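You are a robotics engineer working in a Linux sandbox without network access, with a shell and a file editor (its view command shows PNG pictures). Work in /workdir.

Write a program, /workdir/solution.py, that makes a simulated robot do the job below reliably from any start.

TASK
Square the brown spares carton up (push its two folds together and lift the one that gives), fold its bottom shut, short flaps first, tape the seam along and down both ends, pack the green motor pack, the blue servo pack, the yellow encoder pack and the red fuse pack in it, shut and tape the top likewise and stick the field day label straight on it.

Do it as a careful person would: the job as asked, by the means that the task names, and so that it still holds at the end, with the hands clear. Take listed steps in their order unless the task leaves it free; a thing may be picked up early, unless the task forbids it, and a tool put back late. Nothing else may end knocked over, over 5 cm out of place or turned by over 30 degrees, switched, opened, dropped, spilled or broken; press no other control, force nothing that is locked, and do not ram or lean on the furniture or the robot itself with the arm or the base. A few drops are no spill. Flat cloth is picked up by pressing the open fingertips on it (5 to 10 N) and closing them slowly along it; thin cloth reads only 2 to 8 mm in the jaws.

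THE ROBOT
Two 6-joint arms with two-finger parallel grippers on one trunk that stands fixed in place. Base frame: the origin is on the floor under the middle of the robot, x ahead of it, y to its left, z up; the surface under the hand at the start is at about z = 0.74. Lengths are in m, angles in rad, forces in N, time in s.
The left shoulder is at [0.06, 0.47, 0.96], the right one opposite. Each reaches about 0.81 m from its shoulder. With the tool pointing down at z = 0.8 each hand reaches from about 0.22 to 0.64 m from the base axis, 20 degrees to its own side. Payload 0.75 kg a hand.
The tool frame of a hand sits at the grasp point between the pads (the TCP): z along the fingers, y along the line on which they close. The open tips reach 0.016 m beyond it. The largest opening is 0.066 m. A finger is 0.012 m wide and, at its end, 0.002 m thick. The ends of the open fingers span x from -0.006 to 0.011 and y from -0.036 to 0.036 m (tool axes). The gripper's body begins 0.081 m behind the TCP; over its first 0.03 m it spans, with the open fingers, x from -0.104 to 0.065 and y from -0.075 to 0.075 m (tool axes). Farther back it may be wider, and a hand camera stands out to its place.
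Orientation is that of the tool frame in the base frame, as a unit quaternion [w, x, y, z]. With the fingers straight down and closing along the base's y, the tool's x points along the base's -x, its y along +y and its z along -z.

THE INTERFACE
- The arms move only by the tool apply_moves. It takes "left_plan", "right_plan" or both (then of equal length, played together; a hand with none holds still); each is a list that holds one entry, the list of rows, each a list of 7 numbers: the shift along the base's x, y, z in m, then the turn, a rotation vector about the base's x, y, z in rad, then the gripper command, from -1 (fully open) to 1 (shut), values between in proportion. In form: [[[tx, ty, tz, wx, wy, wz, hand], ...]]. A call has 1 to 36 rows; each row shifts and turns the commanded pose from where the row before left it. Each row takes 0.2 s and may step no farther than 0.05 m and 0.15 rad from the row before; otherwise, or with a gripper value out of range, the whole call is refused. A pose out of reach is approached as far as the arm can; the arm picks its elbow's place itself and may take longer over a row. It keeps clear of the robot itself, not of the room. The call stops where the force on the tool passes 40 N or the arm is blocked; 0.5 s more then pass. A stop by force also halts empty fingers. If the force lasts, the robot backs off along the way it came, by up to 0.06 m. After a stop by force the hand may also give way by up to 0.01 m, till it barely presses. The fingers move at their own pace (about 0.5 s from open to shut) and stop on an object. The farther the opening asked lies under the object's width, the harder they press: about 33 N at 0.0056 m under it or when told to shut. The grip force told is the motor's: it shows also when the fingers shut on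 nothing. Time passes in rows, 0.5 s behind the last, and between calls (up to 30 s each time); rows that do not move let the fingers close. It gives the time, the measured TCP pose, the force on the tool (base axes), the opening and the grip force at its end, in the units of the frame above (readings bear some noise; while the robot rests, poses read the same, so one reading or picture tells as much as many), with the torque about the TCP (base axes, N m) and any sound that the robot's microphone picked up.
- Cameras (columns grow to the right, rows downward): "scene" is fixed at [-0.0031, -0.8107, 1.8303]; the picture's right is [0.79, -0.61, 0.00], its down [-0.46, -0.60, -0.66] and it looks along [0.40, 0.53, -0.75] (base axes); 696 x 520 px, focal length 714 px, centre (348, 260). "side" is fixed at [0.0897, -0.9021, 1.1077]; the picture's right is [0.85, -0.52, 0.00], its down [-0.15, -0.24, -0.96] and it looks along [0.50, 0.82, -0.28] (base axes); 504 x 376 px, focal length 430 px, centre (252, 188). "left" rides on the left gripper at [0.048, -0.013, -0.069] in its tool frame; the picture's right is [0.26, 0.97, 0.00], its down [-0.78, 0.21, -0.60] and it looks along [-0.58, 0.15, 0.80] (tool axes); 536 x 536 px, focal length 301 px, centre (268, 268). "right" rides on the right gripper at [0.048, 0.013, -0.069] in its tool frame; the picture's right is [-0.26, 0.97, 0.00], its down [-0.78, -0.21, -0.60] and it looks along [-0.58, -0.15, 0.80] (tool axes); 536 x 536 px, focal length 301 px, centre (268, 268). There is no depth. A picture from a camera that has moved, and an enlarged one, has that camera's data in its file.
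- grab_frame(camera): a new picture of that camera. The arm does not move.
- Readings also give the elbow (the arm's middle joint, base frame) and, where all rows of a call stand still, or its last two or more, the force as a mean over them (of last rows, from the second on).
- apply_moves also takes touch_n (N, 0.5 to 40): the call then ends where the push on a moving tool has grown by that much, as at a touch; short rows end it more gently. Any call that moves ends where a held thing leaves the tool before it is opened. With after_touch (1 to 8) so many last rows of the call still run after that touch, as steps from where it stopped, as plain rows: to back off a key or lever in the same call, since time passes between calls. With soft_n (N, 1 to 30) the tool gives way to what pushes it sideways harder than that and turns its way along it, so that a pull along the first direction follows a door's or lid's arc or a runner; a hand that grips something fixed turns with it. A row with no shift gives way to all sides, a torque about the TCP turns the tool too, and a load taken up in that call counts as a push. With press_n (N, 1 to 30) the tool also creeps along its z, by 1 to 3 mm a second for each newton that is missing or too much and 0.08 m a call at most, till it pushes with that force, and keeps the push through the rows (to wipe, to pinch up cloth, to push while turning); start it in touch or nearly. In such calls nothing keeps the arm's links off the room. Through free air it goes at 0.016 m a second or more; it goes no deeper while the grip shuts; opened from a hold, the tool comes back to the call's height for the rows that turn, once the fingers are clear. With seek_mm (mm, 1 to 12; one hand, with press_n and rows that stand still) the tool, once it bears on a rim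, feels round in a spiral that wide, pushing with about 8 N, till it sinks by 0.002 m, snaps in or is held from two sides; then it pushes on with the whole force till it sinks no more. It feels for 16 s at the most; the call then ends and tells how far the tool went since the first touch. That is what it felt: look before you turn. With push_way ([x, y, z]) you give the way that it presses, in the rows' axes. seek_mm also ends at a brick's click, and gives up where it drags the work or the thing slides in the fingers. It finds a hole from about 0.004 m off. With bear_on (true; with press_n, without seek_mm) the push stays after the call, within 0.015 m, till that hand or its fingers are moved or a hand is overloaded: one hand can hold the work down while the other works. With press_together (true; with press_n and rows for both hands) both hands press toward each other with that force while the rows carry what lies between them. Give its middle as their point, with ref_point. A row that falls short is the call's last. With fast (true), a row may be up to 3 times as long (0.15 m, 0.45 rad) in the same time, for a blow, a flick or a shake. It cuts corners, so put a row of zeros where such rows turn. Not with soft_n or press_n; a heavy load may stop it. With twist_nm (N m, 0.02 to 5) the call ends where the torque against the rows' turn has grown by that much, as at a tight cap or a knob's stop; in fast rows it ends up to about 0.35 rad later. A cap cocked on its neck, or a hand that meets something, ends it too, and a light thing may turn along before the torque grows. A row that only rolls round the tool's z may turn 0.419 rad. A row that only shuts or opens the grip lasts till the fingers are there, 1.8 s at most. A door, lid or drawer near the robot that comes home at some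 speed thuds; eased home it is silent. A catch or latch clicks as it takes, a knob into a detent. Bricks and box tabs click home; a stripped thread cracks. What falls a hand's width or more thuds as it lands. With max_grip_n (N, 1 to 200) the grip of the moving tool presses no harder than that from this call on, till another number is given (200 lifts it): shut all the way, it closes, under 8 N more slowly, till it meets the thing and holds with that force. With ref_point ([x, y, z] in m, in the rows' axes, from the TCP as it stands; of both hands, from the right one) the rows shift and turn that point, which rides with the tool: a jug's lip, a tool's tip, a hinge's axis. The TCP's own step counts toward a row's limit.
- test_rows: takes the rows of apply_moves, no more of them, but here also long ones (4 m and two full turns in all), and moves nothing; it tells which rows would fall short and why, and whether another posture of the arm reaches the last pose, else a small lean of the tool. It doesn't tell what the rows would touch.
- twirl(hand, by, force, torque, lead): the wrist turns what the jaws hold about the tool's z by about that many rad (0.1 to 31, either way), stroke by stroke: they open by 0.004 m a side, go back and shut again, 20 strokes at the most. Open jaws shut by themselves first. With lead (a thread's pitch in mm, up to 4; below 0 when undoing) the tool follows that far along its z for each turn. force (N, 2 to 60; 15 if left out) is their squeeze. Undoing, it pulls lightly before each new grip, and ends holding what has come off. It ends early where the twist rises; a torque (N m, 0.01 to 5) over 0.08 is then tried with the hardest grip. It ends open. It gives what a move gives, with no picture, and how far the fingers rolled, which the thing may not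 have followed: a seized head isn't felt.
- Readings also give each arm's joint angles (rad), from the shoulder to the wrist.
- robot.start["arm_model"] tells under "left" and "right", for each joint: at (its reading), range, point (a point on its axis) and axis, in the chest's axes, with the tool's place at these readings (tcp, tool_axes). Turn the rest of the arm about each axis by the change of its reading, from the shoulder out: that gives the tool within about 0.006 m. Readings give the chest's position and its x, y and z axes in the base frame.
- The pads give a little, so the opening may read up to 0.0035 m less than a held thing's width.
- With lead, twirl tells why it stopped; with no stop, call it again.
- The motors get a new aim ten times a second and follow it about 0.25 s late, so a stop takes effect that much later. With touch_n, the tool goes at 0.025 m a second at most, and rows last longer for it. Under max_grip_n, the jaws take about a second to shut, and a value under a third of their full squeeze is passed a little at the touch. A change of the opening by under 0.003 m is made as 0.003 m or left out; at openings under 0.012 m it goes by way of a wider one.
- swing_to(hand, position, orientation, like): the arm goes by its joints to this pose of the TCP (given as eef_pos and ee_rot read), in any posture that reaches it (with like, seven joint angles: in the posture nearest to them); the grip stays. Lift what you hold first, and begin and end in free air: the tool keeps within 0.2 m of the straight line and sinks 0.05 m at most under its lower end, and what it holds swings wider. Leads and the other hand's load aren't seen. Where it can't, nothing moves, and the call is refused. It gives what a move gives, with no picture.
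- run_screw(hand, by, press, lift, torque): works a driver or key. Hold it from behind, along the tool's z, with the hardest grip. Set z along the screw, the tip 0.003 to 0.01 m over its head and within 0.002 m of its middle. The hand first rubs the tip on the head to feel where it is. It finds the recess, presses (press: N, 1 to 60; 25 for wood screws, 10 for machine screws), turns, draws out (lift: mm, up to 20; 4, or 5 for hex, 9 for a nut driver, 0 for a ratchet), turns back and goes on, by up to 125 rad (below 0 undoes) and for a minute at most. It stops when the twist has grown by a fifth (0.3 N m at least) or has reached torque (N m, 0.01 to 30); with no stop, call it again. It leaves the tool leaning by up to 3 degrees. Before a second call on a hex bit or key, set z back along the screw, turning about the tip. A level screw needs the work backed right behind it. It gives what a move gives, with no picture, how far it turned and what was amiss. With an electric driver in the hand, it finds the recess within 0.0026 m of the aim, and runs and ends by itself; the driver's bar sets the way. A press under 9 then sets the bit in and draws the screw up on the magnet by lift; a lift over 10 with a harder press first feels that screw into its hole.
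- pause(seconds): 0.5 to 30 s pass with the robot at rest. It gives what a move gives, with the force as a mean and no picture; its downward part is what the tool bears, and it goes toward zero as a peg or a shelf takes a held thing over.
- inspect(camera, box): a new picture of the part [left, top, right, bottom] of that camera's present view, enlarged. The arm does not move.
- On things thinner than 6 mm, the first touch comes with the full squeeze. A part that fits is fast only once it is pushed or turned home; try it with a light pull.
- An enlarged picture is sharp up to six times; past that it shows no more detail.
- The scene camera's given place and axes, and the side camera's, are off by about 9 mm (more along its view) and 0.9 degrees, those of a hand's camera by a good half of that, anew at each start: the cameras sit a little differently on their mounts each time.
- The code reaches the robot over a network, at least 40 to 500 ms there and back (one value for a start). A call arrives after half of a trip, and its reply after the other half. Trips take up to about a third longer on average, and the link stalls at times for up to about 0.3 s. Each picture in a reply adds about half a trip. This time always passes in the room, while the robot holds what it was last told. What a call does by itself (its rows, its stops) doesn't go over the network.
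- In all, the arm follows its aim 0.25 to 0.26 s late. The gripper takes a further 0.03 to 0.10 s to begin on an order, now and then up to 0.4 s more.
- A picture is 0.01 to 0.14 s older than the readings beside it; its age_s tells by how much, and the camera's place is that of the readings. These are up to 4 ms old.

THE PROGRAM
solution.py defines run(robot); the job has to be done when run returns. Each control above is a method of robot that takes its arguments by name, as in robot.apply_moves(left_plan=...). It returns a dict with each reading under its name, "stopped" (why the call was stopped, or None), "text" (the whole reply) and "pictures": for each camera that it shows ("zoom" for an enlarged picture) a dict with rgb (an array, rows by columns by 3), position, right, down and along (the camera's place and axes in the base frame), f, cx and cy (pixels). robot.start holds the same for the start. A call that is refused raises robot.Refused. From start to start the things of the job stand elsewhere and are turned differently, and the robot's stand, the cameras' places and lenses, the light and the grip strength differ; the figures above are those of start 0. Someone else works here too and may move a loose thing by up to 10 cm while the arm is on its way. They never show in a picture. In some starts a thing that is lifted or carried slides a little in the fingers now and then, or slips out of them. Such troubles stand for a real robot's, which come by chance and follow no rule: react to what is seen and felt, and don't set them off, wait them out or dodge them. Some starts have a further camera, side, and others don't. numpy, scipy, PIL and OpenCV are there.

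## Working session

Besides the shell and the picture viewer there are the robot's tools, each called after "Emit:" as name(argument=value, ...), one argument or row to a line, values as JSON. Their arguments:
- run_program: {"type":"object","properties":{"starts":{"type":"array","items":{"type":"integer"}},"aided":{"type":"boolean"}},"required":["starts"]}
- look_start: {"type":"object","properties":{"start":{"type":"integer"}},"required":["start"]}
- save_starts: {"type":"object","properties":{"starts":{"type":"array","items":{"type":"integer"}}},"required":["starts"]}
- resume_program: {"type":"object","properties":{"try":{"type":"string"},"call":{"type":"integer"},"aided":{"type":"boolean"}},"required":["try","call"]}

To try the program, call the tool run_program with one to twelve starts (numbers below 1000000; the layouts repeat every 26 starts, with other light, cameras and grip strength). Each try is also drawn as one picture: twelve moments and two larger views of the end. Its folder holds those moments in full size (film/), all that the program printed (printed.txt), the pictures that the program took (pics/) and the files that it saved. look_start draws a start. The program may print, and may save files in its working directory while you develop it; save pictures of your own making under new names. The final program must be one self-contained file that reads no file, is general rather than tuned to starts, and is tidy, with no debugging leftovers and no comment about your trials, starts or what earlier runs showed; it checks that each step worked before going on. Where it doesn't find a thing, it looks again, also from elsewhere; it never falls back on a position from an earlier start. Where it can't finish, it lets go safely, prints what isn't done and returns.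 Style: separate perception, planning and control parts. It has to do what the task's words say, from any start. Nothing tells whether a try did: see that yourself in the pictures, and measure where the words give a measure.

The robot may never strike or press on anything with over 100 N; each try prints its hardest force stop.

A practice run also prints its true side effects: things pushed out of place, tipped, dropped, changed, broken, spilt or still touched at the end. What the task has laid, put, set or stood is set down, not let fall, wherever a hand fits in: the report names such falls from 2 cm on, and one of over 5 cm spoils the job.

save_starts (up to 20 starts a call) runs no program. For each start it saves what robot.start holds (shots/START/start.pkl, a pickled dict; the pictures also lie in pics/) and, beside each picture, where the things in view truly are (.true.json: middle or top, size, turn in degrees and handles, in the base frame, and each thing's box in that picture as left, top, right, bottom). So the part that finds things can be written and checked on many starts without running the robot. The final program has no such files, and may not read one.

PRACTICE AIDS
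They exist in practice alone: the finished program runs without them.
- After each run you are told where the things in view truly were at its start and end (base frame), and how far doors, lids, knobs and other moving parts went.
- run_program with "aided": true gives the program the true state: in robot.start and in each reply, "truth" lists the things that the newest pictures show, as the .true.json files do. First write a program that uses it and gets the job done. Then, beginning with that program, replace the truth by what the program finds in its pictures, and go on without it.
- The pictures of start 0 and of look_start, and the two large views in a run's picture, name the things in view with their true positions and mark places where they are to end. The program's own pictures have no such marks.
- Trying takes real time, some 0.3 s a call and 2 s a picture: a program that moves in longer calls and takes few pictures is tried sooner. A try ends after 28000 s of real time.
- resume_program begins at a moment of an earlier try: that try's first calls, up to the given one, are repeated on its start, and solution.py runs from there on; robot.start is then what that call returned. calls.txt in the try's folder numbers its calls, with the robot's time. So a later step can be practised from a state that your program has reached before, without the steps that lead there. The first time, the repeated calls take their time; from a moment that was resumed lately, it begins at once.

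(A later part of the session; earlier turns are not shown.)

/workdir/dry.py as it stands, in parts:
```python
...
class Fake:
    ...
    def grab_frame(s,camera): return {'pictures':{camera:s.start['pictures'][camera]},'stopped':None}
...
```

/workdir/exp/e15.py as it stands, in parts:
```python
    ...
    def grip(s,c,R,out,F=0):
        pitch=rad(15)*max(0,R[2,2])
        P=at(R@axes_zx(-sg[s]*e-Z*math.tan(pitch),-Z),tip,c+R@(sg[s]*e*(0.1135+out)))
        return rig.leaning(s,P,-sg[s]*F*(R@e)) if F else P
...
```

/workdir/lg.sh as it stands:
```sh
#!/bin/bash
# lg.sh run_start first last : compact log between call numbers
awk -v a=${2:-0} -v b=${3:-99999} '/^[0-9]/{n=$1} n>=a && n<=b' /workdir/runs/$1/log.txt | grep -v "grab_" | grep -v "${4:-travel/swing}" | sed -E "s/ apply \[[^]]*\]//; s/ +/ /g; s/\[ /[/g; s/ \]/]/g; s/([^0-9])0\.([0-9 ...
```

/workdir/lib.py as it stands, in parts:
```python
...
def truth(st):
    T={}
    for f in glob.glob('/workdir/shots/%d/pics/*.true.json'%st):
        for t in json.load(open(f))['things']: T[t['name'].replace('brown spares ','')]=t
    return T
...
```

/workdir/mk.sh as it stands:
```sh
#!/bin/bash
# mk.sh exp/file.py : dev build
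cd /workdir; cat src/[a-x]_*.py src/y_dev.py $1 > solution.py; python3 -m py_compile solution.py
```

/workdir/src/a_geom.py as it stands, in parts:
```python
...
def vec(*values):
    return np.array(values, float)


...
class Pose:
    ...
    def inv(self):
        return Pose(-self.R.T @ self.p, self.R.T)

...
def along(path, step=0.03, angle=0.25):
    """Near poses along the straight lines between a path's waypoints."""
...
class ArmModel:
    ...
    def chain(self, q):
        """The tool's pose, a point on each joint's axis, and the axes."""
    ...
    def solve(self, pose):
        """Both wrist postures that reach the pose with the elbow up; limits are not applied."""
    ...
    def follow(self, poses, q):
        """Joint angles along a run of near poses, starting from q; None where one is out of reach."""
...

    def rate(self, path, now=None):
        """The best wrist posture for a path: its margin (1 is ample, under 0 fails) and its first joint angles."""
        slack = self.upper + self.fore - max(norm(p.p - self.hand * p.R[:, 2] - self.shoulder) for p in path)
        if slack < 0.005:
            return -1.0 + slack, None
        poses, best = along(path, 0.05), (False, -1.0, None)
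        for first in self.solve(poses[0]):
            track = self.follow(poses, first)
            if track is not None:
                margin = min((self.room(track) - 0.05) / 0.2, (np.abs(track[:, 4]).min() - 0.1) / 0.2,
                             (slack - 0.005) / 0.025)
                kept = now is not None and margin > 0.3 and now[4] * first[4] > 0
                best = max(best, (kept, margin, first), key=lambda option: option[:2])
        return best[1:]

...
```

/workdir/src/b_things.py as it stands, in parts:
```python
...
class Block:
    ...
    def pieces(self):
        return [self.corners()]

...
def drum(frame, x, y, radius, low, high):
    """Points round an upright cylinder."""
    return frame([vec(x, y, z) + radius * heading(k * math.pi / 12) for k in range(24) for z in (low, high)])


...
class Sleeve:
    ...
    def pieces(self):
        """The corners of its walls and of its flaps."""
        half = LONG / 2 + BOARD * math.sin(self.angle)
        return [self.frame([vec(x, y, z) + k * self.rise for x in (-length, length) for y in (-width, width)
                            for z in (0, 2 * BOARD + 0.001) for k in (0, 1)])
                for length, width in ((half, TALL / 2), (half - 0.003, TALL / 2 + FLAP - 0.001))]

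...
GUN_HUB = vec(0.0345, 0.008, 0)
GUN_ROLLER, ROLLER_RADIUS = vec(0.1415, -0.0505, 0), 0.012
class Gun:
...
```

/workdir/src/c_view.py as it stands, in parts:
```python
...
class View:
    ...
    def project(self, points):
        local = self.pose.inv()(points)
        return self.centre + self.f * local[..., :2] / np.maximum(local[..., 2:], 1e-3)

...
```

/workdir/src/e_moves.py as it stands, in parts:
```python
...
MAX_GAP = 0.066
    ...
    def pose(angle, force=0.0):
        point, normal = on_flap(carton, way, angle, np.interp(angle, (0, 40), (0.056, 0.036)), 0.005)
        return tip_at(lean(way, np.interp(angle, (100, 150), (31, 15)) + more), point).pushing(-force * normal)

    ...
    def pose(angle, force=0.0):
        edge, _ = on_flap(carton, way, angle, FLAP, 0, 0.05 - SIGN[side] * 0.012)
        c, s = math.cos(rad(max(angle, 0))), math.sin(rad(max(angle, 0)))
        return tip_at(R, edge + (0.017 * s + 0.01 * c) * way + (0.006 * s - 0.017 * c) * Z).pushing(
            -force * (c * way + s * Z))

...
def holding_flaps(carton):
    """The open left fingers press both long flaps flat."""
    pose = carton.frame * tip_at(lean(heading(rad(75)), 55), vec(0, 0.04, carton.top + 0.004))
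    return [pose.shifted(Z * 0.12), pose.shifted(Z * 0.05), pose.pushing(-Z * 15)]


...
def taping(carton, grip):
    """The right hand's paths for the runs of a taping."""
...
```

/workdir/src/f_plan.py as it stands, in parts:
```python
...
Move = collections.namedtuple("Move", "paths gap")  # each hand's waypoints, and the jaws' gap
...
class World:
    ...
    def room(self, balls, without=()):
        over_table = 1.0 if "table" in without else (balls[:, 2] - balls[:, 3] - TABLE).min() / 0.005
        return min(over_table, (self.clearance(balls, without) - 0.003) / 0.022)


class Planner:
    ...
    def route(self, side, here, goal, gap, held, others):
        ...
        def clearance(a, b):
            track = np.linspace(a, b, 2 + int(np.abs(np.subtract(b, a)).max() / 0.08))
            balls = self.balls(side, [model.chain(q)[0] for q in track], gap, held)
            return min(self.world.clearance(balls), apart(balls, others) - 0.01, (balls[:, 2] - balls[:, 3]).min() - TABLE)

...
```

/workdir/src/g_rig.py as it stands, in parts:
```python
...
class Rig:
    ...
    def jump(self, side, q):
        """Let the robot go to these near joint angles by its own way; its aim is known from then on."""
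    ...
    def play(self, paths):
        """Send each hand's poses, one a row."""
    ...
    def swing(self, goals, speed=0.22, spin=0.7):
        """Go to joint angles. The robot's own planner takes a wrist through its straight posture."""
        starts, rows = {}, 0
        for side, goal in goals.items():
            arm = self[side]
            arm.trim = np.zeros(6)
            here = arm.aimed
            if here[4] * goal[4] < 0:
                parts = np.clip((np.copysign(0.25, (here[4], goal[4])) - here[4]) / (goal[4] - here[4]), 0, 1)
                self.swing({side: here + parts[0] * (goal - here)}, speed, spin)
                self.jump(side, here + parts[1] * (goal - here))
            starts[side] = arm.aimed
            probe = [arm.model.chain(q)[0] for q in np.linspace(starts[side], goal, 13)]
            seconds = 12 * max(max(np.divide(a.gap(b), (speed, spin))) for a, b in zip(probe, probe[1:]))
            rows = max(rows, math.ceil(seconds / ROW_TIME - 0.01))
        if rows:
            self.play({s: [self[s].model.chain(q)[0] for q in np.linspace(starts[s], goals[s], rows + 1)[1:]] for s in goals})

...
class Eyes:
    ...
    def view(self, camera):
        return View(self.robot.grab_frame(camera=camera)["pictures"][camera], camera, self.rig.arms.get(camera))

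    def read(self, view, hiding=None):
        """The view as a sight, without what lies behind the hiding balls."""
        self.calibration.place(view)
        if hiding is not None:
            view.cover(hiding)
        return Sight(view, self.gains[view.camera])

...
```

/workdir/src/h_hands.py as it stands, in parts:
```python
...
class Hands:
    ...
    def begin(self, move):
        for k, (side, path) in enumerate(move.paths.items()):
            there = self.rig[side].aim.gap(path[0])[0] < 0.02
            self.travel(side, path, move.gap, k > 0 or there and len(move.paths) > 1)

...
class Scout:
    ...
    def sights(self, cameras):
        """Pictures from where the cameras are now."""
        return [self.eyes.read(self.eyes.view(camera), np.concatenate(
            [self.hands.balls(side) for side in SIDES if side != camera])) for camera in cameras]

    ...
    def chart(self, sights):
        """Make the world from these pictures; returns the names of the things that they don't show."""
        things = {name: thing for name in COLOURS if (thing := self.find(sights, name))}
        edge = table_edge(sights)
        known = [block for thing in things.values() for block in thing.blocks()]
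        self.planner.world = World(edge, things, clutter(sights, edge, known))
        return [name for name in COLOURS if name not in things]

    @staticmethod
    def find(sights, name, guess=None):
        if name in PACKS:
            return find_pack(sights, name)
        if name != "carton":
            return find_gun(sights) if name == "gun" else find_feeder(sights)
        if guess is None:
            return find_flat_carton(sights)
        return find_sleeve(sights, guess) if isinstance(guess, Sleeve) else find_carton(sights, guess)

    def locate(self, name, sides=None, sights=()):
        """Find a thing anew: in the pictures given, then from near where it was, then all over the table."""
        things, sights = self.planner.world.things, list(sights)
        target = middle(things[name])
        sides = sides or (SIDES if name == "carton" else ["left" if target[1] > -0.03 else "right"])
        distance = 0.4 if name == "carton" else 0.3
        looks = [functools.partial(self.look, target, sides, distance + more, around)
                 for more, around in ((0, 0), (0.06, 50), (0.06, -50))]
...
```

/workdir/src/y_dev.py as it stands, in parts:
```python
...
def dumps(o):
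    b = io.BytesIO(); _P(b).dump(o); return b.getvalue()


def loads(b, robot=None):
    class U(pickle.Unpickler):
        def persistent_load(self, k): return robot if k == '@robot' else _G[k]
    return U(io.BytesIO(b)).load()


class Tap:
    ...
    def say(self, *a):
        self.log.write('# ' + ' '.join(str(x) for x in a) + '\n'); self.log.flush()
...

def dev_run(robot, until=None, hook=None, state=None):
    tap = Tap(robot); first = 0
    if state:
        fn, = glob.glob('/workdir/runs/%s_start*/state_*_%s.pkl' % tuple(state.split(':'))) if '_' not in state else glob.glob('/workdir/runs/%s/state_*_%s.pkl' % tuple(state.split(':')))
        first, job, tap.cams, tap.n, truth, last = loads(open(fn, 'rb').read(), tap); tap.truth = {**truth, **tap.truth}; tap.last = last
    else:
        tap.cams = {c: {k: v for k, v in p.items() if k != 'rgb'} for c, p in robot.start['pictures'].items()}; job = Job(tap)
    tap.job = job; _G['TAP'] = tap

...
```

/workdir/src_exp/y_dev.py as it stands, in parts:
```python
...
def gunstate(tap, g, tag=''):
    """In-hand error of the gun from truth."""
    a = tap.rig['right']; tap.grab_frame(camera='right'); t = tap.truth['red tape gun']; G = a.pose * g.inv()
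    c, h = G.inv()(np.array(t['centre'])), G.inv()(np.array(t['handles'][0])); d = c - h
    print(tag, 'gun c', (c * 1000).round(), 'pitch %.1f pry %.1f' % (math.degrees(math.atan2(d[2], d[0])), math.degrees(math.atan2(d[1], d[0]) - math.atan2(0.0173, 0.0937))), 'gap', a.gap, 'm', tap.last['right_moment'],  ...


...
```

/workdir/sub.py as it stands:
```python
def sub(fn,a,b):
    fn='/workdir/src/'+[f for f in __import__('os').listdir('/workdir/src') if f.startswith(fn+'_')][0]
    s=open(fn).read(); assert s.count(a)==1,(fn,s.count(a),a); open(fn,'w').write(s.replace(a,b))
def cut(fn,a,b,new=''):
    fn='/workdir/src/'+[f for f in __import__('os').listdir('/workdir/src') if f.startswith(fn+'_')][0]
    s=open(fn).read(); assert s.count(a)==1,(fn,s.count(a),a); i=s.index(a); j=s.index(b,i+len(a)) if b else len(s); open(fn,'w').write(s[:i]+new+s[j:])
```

Emit:
resume_program(
  try="062_start8",
  call=256,
  aided=true,
)

```text
start 8: the program ran to its end; ended at 787 s after 159 calls; force stops 0; side effects: none; picture: runs/063_start8/film.png
truly, at the start (base frame, m): brown spares carton middle [0.383, -0.287, 0.742], turned -7.0 degrees; green motor pack middle [0.329, 0.038, 0.76], turned -167.0 degrees; brown spares carton inside top [0.377, -0.331, 0.818], turned -7.0 degrees; blue servo pack middle [0.58, -0.101, 0.757], turned 53.0 degrees; yellow encoder pack middle [0.421, -0.121, 0.759], turned 109.0 degrees; red fuse pack middle [0.402, 0.117, 0.752], turned 161.0 degrees; field day label middle [0.501, 0.013, 0.815], turned -90.0 degrees; brown spares carton left bottom flap middle [0.337, -0.367, 0.748], turned to 0.0 degrees (shut 90.0, open 0.0); brown spares carton front bottom flap middle [0.371, -0.375, 0.742], turned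 to 0.0 degrees (shut 90.0, open 0.0); brown spares carton left wall middle [0.348, -0.282, 0.748], turned to 2.0 degrees (shut 90.0, open 0.0); brown spares carton back bottom flap middle [0.52, -0.394, 0.751], turned to 0.0 degrees (shut 90.0, open 0.0); brown spares carton back wall middle [0.532, -0.306, 0.751], turned to 178.0 degrees (shut 90.0, open 0.0); brown spares carton left top flap middle [0.359, -0.198, 0.748], turned to 0.0 degrees (shut 90.0, open 0.0); brown spares carton right bottom flap middle [0.555, -0.395, 0.744], turned to -0.0 degrees (shut 90.0, open 0.0); brown spares carton front top flap middle [0.394, -0.199, 0.742], turned to 0.0 degrees (shut 90.0, open 0.0); red tape gun middle [0.433, -0.629, 0.769], turned 15.0 degrees
truly, at the end (base frame, m): brown spares carton middle [0.311, -0.237, 0.866], turned -53.0 degrees; green motor pack middle [0.419, 0.342, 0.76], turned -19.0 degrees; brown spares carton inside top [0.373, -0.191, 0.911], turned -53.0 degrees; blue servo pack middle [0.556, 0.387, 0.757], turned 171.0 degrees; yellow encoder pack middle [0.296, 0.302, 0.759], turned 100.0 degrees; red fuse pack middle [0.395, 0.244, 0.752], turned -42.0 degrees; field day label middle [0.501, 0.013, 0.815], turned -90.0 degrees; red tape gun middle [0.428, -0.61, 0.769], turned 19.0 degrees; parcel tape roll middle [0.37, -0.82, 0.764], turned 90.0 degrees; parcel tape roll middle [0.59, -0.82, 0.764], turned 90.0 degrees; brown spares carton right wall middle [0.441, -0.283, 0.866], turned to 87.5 degrees (shut 90.0, open 0.0); parcel tape roll middle [0.53, 0.23, 0.764], turned 90.0 degrees; brown spares carton right top flap middle [0.441, -0.284, 0.781], turned to -0.1 degrees (shut 90.0, open 0.0); brown spares carton right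 bottom flap middle [0.42, -0.252, 0.911], turned to 93.0 degrees (shut 90.0, open 0.0); brown spares carton front bottom flap middle [0.336, -0.219, 0.94], turned to 52.9 degrees (shut 90.0, open 0.0); brown spares carton front top flap middle [0.311, -0.237, 0.778], turned to 0.1 degrees (shut 90.0, open 0.0)
truly, parts that move: brown spares carton left bottom flap turns from 90 (shut) to 0 (open) degrees: 0 at the start, 0 to 147.7 on the way, 89.5 at the end; brown spares carton front bottom flap turns from 90 (shut) to 0 (open) degrees: 0 at the start, -1.7 to 90.4 on the way, 52.9 at the end; brown spares carton left wall turns from 90 (shut) to 0 (open) degrees: 2 at the start, 2 to 135.1 on the way, 87.5 at the end; brown spares carton back bottom flap turns from 90 (shut) to 0 (open) degrees: 0 at the start, -0.5 to 90.4 on the way, 53 at the end; brown spares carton back wall turns from 90 (shut) to 0 (open) degrees: 178 at the start, 45 to 178 on the way, 92.5 at the end; brown spares carton left top flap turns from 90 (shut) to 0 (open) degrees: 0 at the start, 0 to 13.9 on the way, 13.8 at the end; brown spares carton right bottom flap turns from 90 (shut) to 0 (open) degrees: -0 at the start, -0.4 to 153.5 on the way, 93 at the end; brown spares carton front top flap turns from 90 (shut) to 0 (open) degrees: 0 at the start, 0 to 1.2 on the way, 0.1 at the end
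Trouble in taping its bottom: it found no way there; nothing moved.
Trouble in taping its bottom: it found no way there; nothing moved.
Trouble in taping its bottom: it found no way there; nothing moved.
Trouble in taping its bottom: it found no way there; nothing moved.
Trouble in taping its bottom: it found no way there; nothing moved.
FAILED at 5 410
```

```bash
cd /workdir && W=230 ./lg.sh 063_start8 264 335 "settle\|set_jaws"
```

```text
264 499s fold/bend/reach |l p[.308 -.074 .979] e[-1 1 1] f[0 -2 2] g20 |r p[.431 -.333 .98] e[0 -2 1] f[1 0 1] g20
267 507s attempt/fold/bend |l p[.338 -.117 .905] e[9 1 7] f[4 -8 4] g20 |r p[.407 -.28 .902] e[-4 8 4] f[-4 11 11] g20
268 pause {'seconds': 10} 517s fold/bend/pause |l p[.337 -.116 .905] e[9 1 7] f[5 -9 6] g20 |r p[.407 -.28 .902] e[-4 8 3] f[-4 10 8] g20
269 521s attempt/fold/bend |l p[.327 -.121 1.045] e[-3 -1 2] f[-4 8 -3] g20 |r p[.41 -.288 1.041] e[1 -2 -2] f[2 0 -1] g20
270 523s begin/travel/swing |l p[.263 .028 1.098] e[0 -1 0] f[2 -5 3] g20
273 528s begin/travel/swing |r p[.236 -.321 1.174] e[0 -2 0] f[2 1 1] g20
# find_carton carton(.372 -.204 26.7) inv [90. 90. 0. -3.] .1s TRUE in [.366, -.194, .911] y-63.0 tNone bb=0 bw=92 fb=-1 ft=0 lb=89 lt=13 lw=87 rb=93 rw=87
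276 532s begin/travel/swing |l p[.455 -.104 1.055] e[2 4 2] f[-4 7 -2] g66
278 537s begin/travel/swing |r p[.238 -.211 1.054] e[-1 -1 -1] f[-1 1 1] g66
283 542s fold/bend/reach |l p[.456 -.105 .987] e[3 2 3] f[1 -2 2] g0 |r p[.239 -.212 .983] e[0 -3 -3] f[0 0 1] g0
286 550s attempt/fold/bend |l p[.368 -.149 .935] e[2 3 1] f[1 -1 14] g0 |r p[.326 -.163 .938] e[-4 0 1] f[-1 -3 16] g0
287 pause {'seconds': 8} 558s fold/bend/pause |l p[.368 -.149 .935] e[2 2 1] f[0 -1 14] g0 |r p[.325 -.163 .938] e[-5 1 1] f[-1 -2 17] g0
288 561s attempt/fold/bend |l p[.401 -.134 1.037] e[1 1 -4] f[0 0 -3] g0 |r p[.297 -.182 1.044] e[0 -2 -1] f[1 1 -2] g0
289 564s begin/travel/swing |l p[.265 .027 1.093] e[1 -1 0] f[2 -5 2] g0
292 569s begin/travel/swing |r p[.237 -.321 1.169] e[0 -2 0] f[1 0 -2] g0
# find_carton carton(.376 -.201 34.7) inv [84. 78. 43. 58.] .1s TRUE in [.373, -.191, .911] y-53.0 tNone bb=53 bt=-7 bw=92 fb=52 lb=89 lt=13 lw=87 rb=93 rw=87
# STEP 5 taping its bottom 294
295 574s begin/travel/swing |r p[.335 -.579 .97] e[-1 -2 -2] f[0 0 1] g66
# find_gun (.433 -.631 15.5) .2s 
297 578s begin/travel/swing |r p[.401 -.661 .93] e[0 -3 0] f[-1 2 1] g66
301 582s tape/take_gun/reach |r p[.4 -.659 .795] e[-2 -1 -1] f[0 -1 2] g52
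303 585s attempt/tape/take_gun |r p[.405 -.66 .763] e[3 -2 2] f[-4 2 6] g52
305 590s attempt/tape/take_gun |r p[.402 -.662 .933] e[1 -4 2] f[1 0 -8] g22
306 593s rest/travel/swing |l p[.331 .361 1.062] e[1 1 2] f[3 -2 1] g66
307 597s travel/swing/swing |r p[.55 -.51 1.086] e[2 -2 4] f[2 -1 -4] g22
# REFUSED swing_to it found no way there; nothing moved
308 swing {'hand': 'left'} 598s withdraw/take_over/jump |l p[.33 .361 1.061] e[-1 1 1] f[1 0 -1] g66
309 swing {'hand': 'right'} 599s withdraw/take_over/jump |r p[.551 -.51 1.088] e[3 -2 6] f[-2 0 -5] g22
310 603s begin/travel/swing |r p[.399 -.657 .927] e[1 0 2] f[0 1 -4] g22
311 605s set_down/return_gun/reach |r p[.398 -.656 .794] e[1 2 3] f[0 -1 -2] g22
314 610s recover/set_down/return_gun |r p[.402 -.661 .763] e[4 -4 7] f[-7 5 16] g22
315 611s recover/set_down/return_gun |r p[.402 -.661 .763] e[4 -4 9] f[-3 2 25] g22
317 615s recover/set_down/return_gun |r p[.398 -.658 .925] e[0 0 -1] f[0 0 -3] g52
318 618s begin/travel/swing |r p[.338 -.579 .973] e[1 -1 1] f[1 0 -3] g52
# find_gun (.422 -.614 20.9) .2s 
321 623s begin/travel/swing |r p[.392 -.644 .929] e[-2 0 -2] f[0 0 2] g66
325 627s tape/take_gun/reach |r p[.393 -.643 .795] e[-1 1 -1] f[1 0 2] g52
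326 629s attempt/tape/take_gun |r p[.394 -.645 .763] e[0 -1 2] f[-5 1 9] g52
328 634s attempt/tape/take_gun |r p[.395 -.646 .933] e[1 -3 2] f[1 -1 -8] g22
329 638s travel/swing/swing |r p[.546 -.495 1.09] e[2 0 3] f[1 0 -5] g22
# REFUSED swing_to it found no way there; nothing moved
330 swing {'hand': 'left'} 640s withdraw/take_over/jump |l p[.329 .361 1.061] e[0 0 0] f[0 0 1] g66
331 swing {'hand': 'right'} 641s withdraw/take_over/jump |r p[.547 -.496 1.092] e[3 -1 5] f[0 0 -3] g22
332 645s begin/travel/swing |r p[.4 -.658 .928] e[2 -1 3] f[0 0 -3] g22
333 647s set_down/return_gun/reach |r p[.399 -.656 .794] e[1 1 4] f[0 -1 -2] g22
```

```bash
cd /workdir && ls runs/063_start8/state*; cat > st.py <<'E'
exec(open('lib.py').read())
import sys,time
def state(s):
    fn,=glob.glob('/workdir/runs/%s/state_*_%s.pkl'%tuple(s.split(':')))
    return loads(open(fn,'rb').read())[1]
E
cat > t27.py <<'E'
exec(open('st.py').read())
J=state('063_start8:305'); a=J.rig['right']; print(a.q,a.offsets,a.model.limits.T)
path=sum(taping(J.carton,J.in_hand[1].grip),[]); P=along(path,0.05)
for f in a.model.solve(P[0]):
    t=a.model.follow(P,f); print(f,t.min(0),t.max(0),a.model.room(t))
print(a.model.rate(path,a.q))
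E
python3 t27.py
```

```text
runs/063_start8/state_04_256.pkl
runs/063_start8/state_04_275.pkl
runs/063_start8/state_05_294.pkl
runs/063_start8/state_05_296.pkl
runs/063_start8/state_05_305.pkl
runs/063_start8/state_05_320.pkl
runs/063_start8/state_05_328.pkl
runs/063_start8/state_05_342.pkl
runs/063_start8/state_05_352.pkl
runs/063_start8/state_05_366.pkl
runs/063_start8/state_05_376.pkl
runs/063_start8/state_05_390.pkl
runs/063_start8/state_05_400.pklTraceback (most recent call last):
  File "/workdir/t27.py", line 2, in <module>
    J=state('063_start8:305'); a=J.rig['right']; print(a.q,a.offsets,a.model.limits.T)
  File "<string>", line 5, in state
  File "<string>", line 22, in loads
AttributeError: Can't get attribute 'Refused' on <module '__main__' from '/workdir/t27.py'>
```

```bash
cd /workdir && sed -i 's/^import sys,time$/import sys,time\nclass Refused(Exception): pass/' st.py && python3 t27.py
```

```text
[-0.735  0.03   2.08   0.642  0.82  -1.393] [-0.    -0.001 -0.004 -0.028  0.012  0.057] [[-3.054 -1.815  0.035 -3.054 -1.821 -2.998]
 [ 3.054  1.221  3.103  3.026  2.199  3.054]]
[ 0.631 -0.301  1.959 -0.619  0.585 -3.024] [ 0.631 -0.304  1.25  -1.321  0.409 -3.061] [ 1.626  0.632  2.208 -0.588  1.54  -2.078] -0.0629671912453702
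[ 0.631 -0.301  1.959  2.522 -0.585  0.118] [ 0.631 -0.304  1.25   1.82  -1.54   0.081] [ 1.626  0.632  2.208  2.553 -0.409  1.064] 0.2807614129801599
(1.1538070649007994, array([ 0.631, -0.301,  1.959,  2.522, -0.585,  0.118]))
```

```bash
cd /workdir && cat > exp/r.py <<'E'
def hook(job,tap):
    rig=job.rig; a=rig['right']; s='right'
    rig.swing({s:vec(-0.1,-0.3,1.9,1.0,0.6,-1.0)},spin=0.4)
    for q4,q6,n in ((1.0,-1.0,4),(1.8,-0.3,3),(0.0,-2.0,5),(-1.5,0.5,8)):
        for sign in (1,-1):
            q=vec(-0.1,-0.3,1.9,q4,0.25*sign,q6); rig.swing({s:q},spin=0.5); g=q.copy(); g[4]*=-1
            rig.play({s:[a.model.chain(x)[0] for x in np.linspace(q,g,n+1)[1:]]}); print(n,g,a.q-g,tap.last['time_s'])
            if np.abs(a.q-g).max()>0.3: return True
    for q1,q3 in ((-0.1,1.9),(0.3,2.2),(0.6,2.0)):
        q=vec(q1,-0.3,q3,1.3,0.25,-0.7); rig.swing({s:q},spin=0.5)
        for d4 in (0.6,0):
            try: rig.jump(s,q+vec(0,0,0,d4,-0.5,d4)); print('ok',q1,d4); rig.jump(s,q); break
            except Exception as e: print(q1,d4,a.pose.p,e)
    return True
def run(robot): dev_run(robot, hook=hook, state='063_start8:305')
E
./mk.sh exp/r.py
```

```text
(no output)
```

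Emit:
resume_program(
  try="063_start8",
  call=305,
  aided=true,
)

```text
start 8: the program crashed; ended at 599 s after 4 calls; force stops 0; side effects: sp gun is still touched; picture: runs/064_start8/film.png
truly, at the start (base frame, m): brown spares carton middle [0.383, -0.287, 0.742], turned -7.0 degrees; green motor pack middle [0.329, 0.038, 0.76], turned -167.0 degrees; brown spares carton inside top [0.377, -0.331, 0.818], turned -7.0 degrees; blue servo pack middle [0.58, -0.101, 0.757], turned 53.0 degrees; yellow encoder pack middle [0.421, -0.121, 0.759], turned 109.0 degrees; red fuse pack middle [0.402, 0.117, 0.752], turned 161.0 degrees; field day label middle [0.501, 0.013, 0.815], turned -90.0 degrees; brown spares carton left bottom flap middle [0.337, -0.367, 0.748], turned to 0.0 degrees (shut 90.0, open 0.0); brown spares carton front bottom flap middle [0.371, -0.375, 0.742], turned to 0.0 degrees (shut 90.0, open 0.0); brown spares carton left wall middle [0.348, -0.282, 0.748], turned to 2.0 degrees (shut 90.0, open 0.0); brown spares carton back bottom flap middle [0.52, -0.394, 0.751], turned to 0.0 degrees (shut 90.0, open 0.0); brown spares carton back wall middle [0.532, -0.306, 0.751], turned to 178.0 degrees (shut 90.0, open 0.0); brown spares carton left top flap middle [0.359, -0.198, 0.748], turned to 0.0 degrees (shut 90.0, open 0.0); brown spares carton right bottom flap middle [0.555, -0.395, 0.744], turned to -0.0 degrees (shut 90.0, open 0.0); brown spares carton front top flap middle [0.394, -0.199, 0.742], turned to 0.0 degrees (shut 90.0, open 0.0); red tape gun middle [0.433, -0.629, 0.769], turned 15.0 degrees
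truly, at the end (base frame, m): brown spares carton middle [0.311, -0.237, 0.866], turned -53.0 degrees; brown spares carton inside top [0.373, -0.191, 0.911], turned -53.0 degrees; field day label middle [0.501, 0.013, 0.815], turned -90.0 degrees; red tape gun middle [0.541, -0.487, 1.285], turned -3.0 degrees; brown spares carton left bottom flap middle [0.329, -0.136, 0.913], turned to 89.5 degrees (shut 90.0, open 0.0); brown spares carton left wall middle [0.308, -0.104, 0.866], turned to 87.5 degrees (shut 90.0, open 0.0); brown spares carton back bottom flap middle [0.414, -0.169, 0.94], turned to 53.0 degrees (shut 90.0, open 0.0); brown spares carton front bottom flap middle [0.336, -0.219, 0.94], turned to 52.9 degrees (shut 90.0, open 0.0); brown spares carton back wall middle [0.438, -0.15, 0.866], turned to 92.5 degrees (shut 90.0, open 0.0); brown spares carton left top flap middle [0.313, -0.112, 0.782], turned to 13.8 degrees (shut 90.0, open 0.0); brown spares carton right bottom flap middle [0.42, -0.252, 0.911], turned to 93.0 degrees (shut 90.0, open 0.0); brown spares carton back top flap middle [0.442, -0.148, 0.778], turned to -7.3 degrees (shut 90.0, open 0.0); brown spares carton front top flap middle [0.311, -0.237, 0.778], turned to 0.1 degrees (shut 90.0, open 0.0); label feeder middle [0.538, 0.013, 0.777], turned -90.0 degrees; brown spares carton right wall middle [0.441, -0.283, 0.866], turned to 87.5 degrees (shut 90.0, open 0.0)
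truly, parts that move: brown spares carton left bottom flap turns from 90 (shut) to 0 (open) degrees: 0 at the start, 0 to 147.7 on the way, 89.5 at the end; brown spares carton front bottom flap turns from 90 (shut) to 0 (open) degrees: 0 at the start, -1.7 to 90.4 on the way, 52.9 at the end; brown spares carton left wall turns from 90 (shut) to 0 (open) degrees: 2 at the start, 2 to 87.9 on the way, 87.5 at the end; brown spares carton back bottom flap turns from 90 (shut) to 0 (open) degrees: 0 at the start, -0.5 to 90.4 on the way, 53 at the end; brown spares carton back wall turns from 90 (shut) to 0 (open) degrees: 178 at the start, 92.1 to 178 on the way, 92.5 at the end; brown spares carton left top flap turns from 90 (shut) to 0 (open) degrees: 0 at the start, 0 to 13.9 on the way, 13.8 at the end; brown spares carton right bottom flap turns from 90 (shut) to 0 (open) degrees: -0 at the start, -0 to 153.5 on the way, 93 at the end; brown spares carton front top flap turns from 90 (shut) to 0 (open) degrees: 0 at the start, 0 to 1.2 on the way, 0.1 at the end
Traceback (most recent call last):
  File "solution.py", line 2496, in run
    def run(robot): dev_run(robot, hook=hook, state='063_start8:305')
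                    ~~~~~~~^^^^^^^^^^^^^^^^^^^^^^^^^^^^^^^^^^^^^^^^^^
  File "solution.py", line 2471, in dev_run
    if hook and hook(job, tap): return job
                ~~~~^^^^^^^^^^
  File "solution.py", line 2488, in hook
    rig.play({s:[a.model.chain(x)[0] for x in np.linspace(q,g,n+1)[1:]]}); print(n,g,a.q-g,tap.last['time_s'])
    ~~~~~~~~^^^^^^^^^^^^^^^^^^^^^^^^^^^^^^^^^^^^^^^^^^^^^^^^^^^^^^^^^^^^^
  File "solution.py", line 1751, in play
    raise Trouble("a move fell short")
<run_path>.Trouble: a move fell short
```

```bash
cd /workdir && W=500 ./lg.sh 064_start8 300 335 "xxx"; tail -5 runs/064_start8/calls.txt | cut -c1-300
```

```text
306 593s dev_run/hook/swing |r p[.5 -.421 1.195] e[2 -2 5] f[2 0 -5] g22
307 595s dev_run/hook/swing |r p[.522 -.477 1.231] e[-1 -3 8] f[2 0 -4] g22
308 596s _run_code/dev_run/hook |r p[.525 -.508 1.253] e[9 50 -23] f[1 -1 -4] g22 || right hand out of reach, approached as far as the arm can: row 2 (row 2: the arm can't take that pose from this posture; short by .012 m and .052 rad)
309 swing {'hand': 'right'} 598s hook/take_over/jump |r p[.525 -.508 1.255] e[9 49 -21] f[0 0 -4] g22
# TROUBLE a move fell short
305 590.4 s apply_moves
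306 593.5 s apply_moves
307 595.5 s apply_moves
308 596.9 s apply_moves
309 598.4 s swing_to
```

```bash
cd /workdir && cat > exp/r.py <<'E'
def hook(job,tap):
    rig=job.rig; a=rig['right']; s='right'
    for q1,q2,q3,q4,q6 in ((-0.1,-0.3,1.9,1.3,-0.7),(-0.1,-0.13,2.02,1.4,-0.8),(0.3,-0.5,2.3,1.3,-0.7),(0.3,-0.5,2.3,0,-0.7),(0.3,-0.5,2.3,2.5,0.1)):
        q=vec(q1,q2,q3,q4,0.25,q6); rig.swing({s:q},spin=0.6); o=str(a.pose.p)
        for d4,d6,d5 in ((0,0,0),(0.3,0.3,0),(0.6,0.6,0),(0.3,-0.3,0),(0.2,0.2,0.5),(0,0,-0.3)):
            g=q+vec(0,0,0,d4,-0.5+d5,d6); t=tap.last['time_s']
            try: rig.jump(s,g); o+=' ok%.0fs(%.2f)'%(tap.last['time_s']-t,np.abs(a.q-g).max())
            except tap.Refused as e: o+=' NO'; continue
            try: rig.jump(s,q)
            except tap.Refused as e: o+=' NOBACK'; print(o); return True
        print(o)
    return True
def run(robot): dev_run(robot, hook=hook, state='063_start8:305')
E
./mk.sh exp/r.py
```

```text
(no output)
```

Emit:
resume_program(
  try="063_start8",
  call=305,
)

```text
start 8: the program ran to its end; ended at 690 s after 59 calls; force stops 0; side effects: sp gun is still touched; picture: runs/065_start8/film.png
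truly, at the start (base frame, m): brown spares carton middle [0.383, -0.287, 0.742], turned -7.0 degrees; green motor pack middle [0.329, 0.038, 0.76], turned -167.0 degrees; brown spares carton inside top [0.377, -0.331, 0.818], turned -7.0 degrees; blue servo pack middle [0.58, -0.101, 0.757], turned 53.0 degrees; yellow encoder pack middle [0.421, -0.121, 0.759], turned 109.0 degrees; red fuse pack middle [0.402, 0.117, 0.752], turned 161.0 degrees; field day label middle [0.501, 0.013, 0.815], turned -90.0 degrees; brown spares carton left bottom flap middle [0.337, -0.367, 0.748], turned to 0.0 degrees (shut 90.0, open 0.0); brown spares carton front bottom flap middle [0.371, -0.375, 0.742], turned to 0.0 degrees (shut 90.0, open 0.0); brown spares carton left wall middle [0.348, -0.282, 0.748], turned to 2.0 degrees (shut 90.0, open 0.0); brown spares carton back bottom flap middle [0.52, -0.394, 0.751], turned to 0.0 degrees (shut 90.0, open 0.0); brown spares carton back wall middle [0.532, -0.306, 0.751], turned to 178.0 degrees (shut 90.0, open 0.0); brown spares carton left top flap middle [0.359, -0.198, 0.748], turned to 0.0 degrees (shut 90.0, open 0.0); brown spares carton right bottom flap middle [0.555, -0.395, 0.744], turned to -0.0 degrees (shut 90.0, open 0.0); brown spares carton front top flap middle [0.394, -0.199, 0.742], turned to 0.0 degrees (shut 90.0, open 0.0); red tape gun middle [0.433, -0.629, 0.769], turned 15.0 degrees
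truly, at the end (base frame, m): brown spares carton middle [0.311, -0.237, 0.866], turned -53.0 degrees; green motor pack middle [0.419, 0.342, 0.76], turned -19.0 degrees; brown spares carton inside top [0.373, -0.191, 0.911], turned -53.0 degrees; blue servo pack middle [0.556, 0.387, 0.757], turned 171.0 degrees; yellow encoder pack middle [0.296, 0.302, 0.759], turned 100.0 degrees; field day label middle [0.501, 0.013, 0.815], turned -90.0 degrees; red tape gun middle [0.456, -0.34, 1.166], turned -13.0 degrees; brown spares carton left bottom flap middle [0.329, -0.136, 0.913], turned to 89.5 degrees (shut 90.0, open 0.0); brown spares carton left wall middle [0.308, -0.104, 0.866], turned to 87.5 degrees (shut 90.0, open 0.0); brown spares carton front bottom flap middle [0.336, -0.219, 0.94], turned to 52.9 degrees (shut 90.0, open 0.0); brown spares carton right bottom flap middle [0.42, -0.252, 0.911], turned to 93.0 degrees (shut 90.0, open 0.0); brown spares carton back bottom flap middle [0.414, -0.169, 0.94], turned to 53.0 degrees (shut 90.0, open 0.0); brown spares carton right wall middle [0.441, -0.283, 0.866], turned to 87.5 degrees (shut 90.0, open 0.0); brown spares carton back wall middle [0.438, -0.15, 0.866], turned to 92.5 degrees (shut 90.0, open 0.0); brown spares carton left top flap middle [0.313, -0.112, 0.782], turned to 13.8 degrees (shut 90.0, open 0.0); brown spares carton right top flap middle [0.441, -0.284, 0.781], turned to -0.1 degrees (shut 90.0, open 0.0)
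truly, parts that move: brown spares carton left bottom flap turns from 90 (shut) to 0 (open) degrees: 0 at the start, 0 to 89.5 on the way, 89.5 at the end; brown spares carton front bottom flap turns from 90 (shut) to 0 (open) degrees: 0 at the start, 0 to 52.9 on the way, 52.9 at the end; brown spares carton left wall turns from 90 (shut) to 0 (open) degrees: 2 at the start, 2 to 87.5 on the way, 87.5 at the end; brown spares carton back bottom flap turns from 90 (shut) to 0 (open) degrees: 0 at the start, 0 to 53 on the way, 53 at the end; brown spares carton back wall turns from 90 (shut) to 0 (open) degrees: 178 at the start, 92.5 to 178 on the way, 92.5 at the end; brown spares carton left top flap turns from 90 (shut) to 0 (open) degrees: 0 at the start, 0 to 13.8 on the way, 13.8 at the end; brown spares carton right bottom flap turns from 90 (shut) to 0 (open) degrees: -0 at the start, -0 to 93 on the way, 93 at the end; brown spares carton front top flap turns from 90 (shut) to 0 (open) degrees: 0 at the start, 0 to 0 on the way, 0 at the end
[ 0.523 -0.471  1.242] ok2s(0.01) ok2s(0.01) NO ok2s(0.02) ok1s(0.03) ok2s(0.01)
[ 0.549 -0.47   1.108] ok2s(0.02) ok2s(0.02) NO ok2s(0.01) ok1s(0.02) ok2s(0.01)
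[ 0.415 -0.31   1.131] ok2s(0.01) ok2s(0.02) NO ok2s(0.02) ok1s(0.02) ok2s(0.01)
[ 0.423 -0.358  1.099] ok2s(0.02) ok2s(0.02) NO ok2s(0.01) ok1s(0.02) ok2s(0.02)
[ 0.43  -0.322  1.189] ok2s(0.02) ok2s(0.02) NO ok2s(0.02) ok1s(0.02) NO
```

```bash
cd /workdir && cat > ed.py <<'E'
from sub import *
sub('a','''    def rate(self, path, now=None):''','''    @staticmethod
    def stops(a, b):
        """The joint angles on the way between two postures. A wrist that has to bend the other way does so by itself."""
        if a[4] * b[4] > 0:
            return np.array([a, b])
        stops = np.array([a, *[np.add(a, np.subtract(b, a) * a[4] / (a[4] - b[4]))] * 2, b])
        stops[1:3, 4] = np.copysign(0.22, (a[4], b[4]))
        return stops

    def rate(self, path, now=None):''')
sub('f','''            track = np.linspace(a, b, 2 + int(np.abs(np.subtract(b, a)).max() / 0.08))
''','''            track = np.concatenate([np.linspace(c, d, 2 + int(np.abs(d - c).max() / 0.08))
                                    for c, d in itertools.pairwise(model.stops(a, b))])
''')
cut('g','            here = arm.aimed\n','            starts[side] = arm.aimed','''            stops = arm.model.stops(arm.aimed, goal)
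            if len(stops) > 2:
                self.swing({side: stops[1]}, speed, spin)
                self.jump(side, stops[2])
''')
sub('y','''def dev_run(''','''def gunstate(job, tap, tag=''):
    """In-hand error of the gun from truth."""
    a = job.rig['right']; tap.grab_frame(camera='right'); t = tap.truth['red tape gun']; G = a.pose * job.in_hand[1].grip.inv()
    c, h = G.inv()(np.array(t['centre'])), G.inv()(np.array(t['handles'][0])); d = c - h
    tap.say(tag, 'gun c', (c * 1000).round(), 'pitch %.1f pry %.1f' % (math.degrees(math.atan2(d[2], d[0])), math.degrees(math.atan2(d[1], d[0]) - math.atan2(0.0173, 0.0937))), '' if 'red tape gun' in tap.fresh else 'stale')


def dev_run(''')
E
python3 ed.py; python3 -c "import sys; print(sys.version)"; cat > exp/r.py <<'E'
def hook(job,tap):
    rig=job.rig; gunstate(job,tap,'lifted'); grip=job.in_hand[1].grip; keep=[]
    def pics(cams):
        for s in job.scout.sights(cams): keep.append((s.view,job.eyes.gains[s.view.camera],rig['right'].pose))
    pics(['right'])
    job.hands.begin(Move({"right": sum(taping(job.carton, grip), []),"left": holding_flaps(job.carton)}, MAX_GAP))
    gunstate(job,tap,'hover'); pics(['right','left','scene'])
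    open('keep.pkl','wb').write(dumps((keep,grip)))
    return True
def run(robot): dev_run(robot, hook=hook, state='063_start8:305')
E
./mk.sh exp/r.py
```

```text
3.13.15 (main, Aug  5 2026, 12:25:43) [GCC 15.3.0]
```

Emit:
resume_program(
  try="063_start8",
  call=305,
  aided=true,
)

```text
start 8: the program ran to its end; ended at 612 s after 11 calls; force stops 0; side effects: sp gun is still touched; picture: runs/066_start8/film.png
truly, at the start (base frame, m): brown spares carton middle [0.383, -0.287, 0.742], turned -7.0 degrees; green motor pack middle [0.329, 0.038, 0.76], turned -167.0 degrees; brown spares carton inside top [0.377, -0.331, 0.818], turned -7.0 degrees; blue servo pack middle [0.58, -0.101, 0.757], turned 53.0 degrees; yellow encoder pack middle [0.421, -0.121, 0.759], turned 109.0 degrees; red fuse pack middle [0.402, 0.117, 0.752], turned 161.0 degrees; field day label middle [0.501, 0.013, 0.815], turned -90.0 degrees; brown spares carton left bottom flap middle [0.337, -0.367, 0.748], turned to 0.0 degrees (shut 90.0, open 0.0); brown spares carton front bottom flap middle [0.371, -0.375, 0.742], turned to 0.0 degrees (shut 90.0, open 0.0); brown spares carton left wall middle [0.348, -0.282, 0.748], turned to 2.0 degrees (shut 90.0, open 0.0); brown spares carton back bottom flap middle [0.52, -0.394, 0.751], turned to 0.0 degrees (shut 90.0, open 0.0); brown spares carton back wall middle [0.532, -0.306, 0.751], turned to 178.0 degrees (shut 90.0, open 0.0); brown spares carton left top flap middle [0.359, -0.198, 0.748], turned to 0.0 degrees (shut 90.0, open 0.0); brown spares carton right bottom flap middle [0.555, -0.395, 0.744], turned to -0.0 degrees (shut 90.0, open 0.0); brown spares carton front top flap middle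 [0.394, -0.199, 0.742], turned to 0.0 degrees (shut 90.0, open 0.0); red tape gun middle [0.433, -0.629, 0.769], turned 15.0 degrees
truly, at the end (base frame, m): brown spares carton middle [0.311, -0.237, 0.866], turned -53.0 degrees; green motor pack middle [0.419, 0.342, 0.76], turned -19.0 degrees; blue servo pack middle [0.556, 0.387, 0.757], turned 171.0 degrees; yellow encoder pack middle [0.296, 0.302, 0.759], turned 100.0 degrees; red fuse pack middle [0.395, 0.244, 0.752], turned -42.0 degrees; field day label middle [0.501, 0.013, 0.815], turned -90.0 degrees; red tape gun middle [0.452, -0.295, 1.121], turned -64.0 degrees; brown spares carton front bottom flap middle [0.336, -0.219, 0.94], turned to 52.9 degrees (shut 90.0, open 0.0); brown spares carton back bottom flap middle [0.414, -0.169, 0.94], turned to 53.0 degrees (shut 90.0, open 0.0); brown spares carton left bottom flap middle [0.329, -0.136, 0.913], turned to 89.5 degrees (shut 90.0, open 0.0); brown spares carton right bottom flap middle [0.42, -0.252, 0.911], turned to 93.0 degrees (shut 90.0, open 0.0); brown spares carton back wall middle [0.438, -0.15, 0.866], turned to 92.5 degrees (shut 90.0, open 0.0); brown spares carton right wall middle [0.441, -0.283, 0.866], turned to 87.5 degrees (shut 90.0, open 0.0); brown spares carton front top flap middle [0.311, -0.237, 0.778], turned to 0.1 degrees (shut 90.0, open 0.0); brown spares carton back top flap middle [0.442, -0.148, 0.778], turned to -7.3 degrees (shut 90.0, open 0.0); brown spares carton right top flap middle [0.441, -0.284, 0.781], turned to -0.1 degrees (shut 90.0, open 0.0)
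truly, parts that move: brown spares carton left bottom flap turns from 90 (shut) to 0 (open) degrees: 0 at the start, 0 to 89.5 on the way, 89.5 at the end; brown spares carton front bottom flap turns from 90 (shut) to 0 (open) degrees: 0 at the start, 0 to 52.9 on the way, 52.9 at the end; brown spares carton left wall turns from 90 (shut) to 0 (open) degrees: 2 at the start, 2 to 87.5 on the way, 87.5 at the end; brown spares carton back bottom flap turns from 90 (shut) to 0 (open) degrees: 0 at the start, 0 to 53 on the way, 53 at the end; brown spares carton back wall turns from 90 (shut) to 0 (open) degrees: 178 at the start, 92.5 to 178 on the way, 92.5 at the end; brown spares carton left top flap turns from 90 (shut) to 0 (open) degrees: 0 at the start, 0 to 13.8 on the way, 13.8 at the end; brown spares carton right bottom flap turns from 90 (shut) to 0 (open) degrees: -0 at the start, -0 to 93 on the way, 93 at the end; brown spares carton front top flap turns from 90 (shut) to 0 (open) degrees: 0 at the start, 0 to 0.1 on the way, 0.1 at the end
```

```bash
cd /workdir && grep "gun c" runs/066_start8/log.txt; cat > t28.py <<'E'
exec(open('st.py').read())
keep,grip=loads(open('runs/066_start8/keep.pkl','rb').read()); ims=[]
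for v,g,P in keep:
    im=(255*(v.rgb/255.)**0.75).astype(np.uint8); G=Gun(P*grip.inv())
    for p in G.pieces()+[drum(G.frame,*GUN_HUB[:2],0.054,-0.024,0.024),drum(G.frame,*GUN_ROLLER[:2],0.012,-0.024,0.024)]:
        if v.pose.inv()(p)[:,2].min()>0: cv2.polylines(im,[cv2.convexHull(v.project(p).round().astype(np.int32))],True,(255,0,255),1)
    if v.camera=='scene':
        u=v.project(G.frame.p).astype(int); im=cv2.resize(im[max(u[1]-130,0):u[1]+138,u[0]-134:u[0]+134],None,fx=2,fy=2)
    ims.append(im)
out(ims,cols=2)
E
python3 t28.py
```

```text
# lifted gun c [-4.  6. -5.] pitch 5.5 pry 0.7 
# hover gun c [-8. -3. -7.] pitch 5.7 pry 0.0 
```

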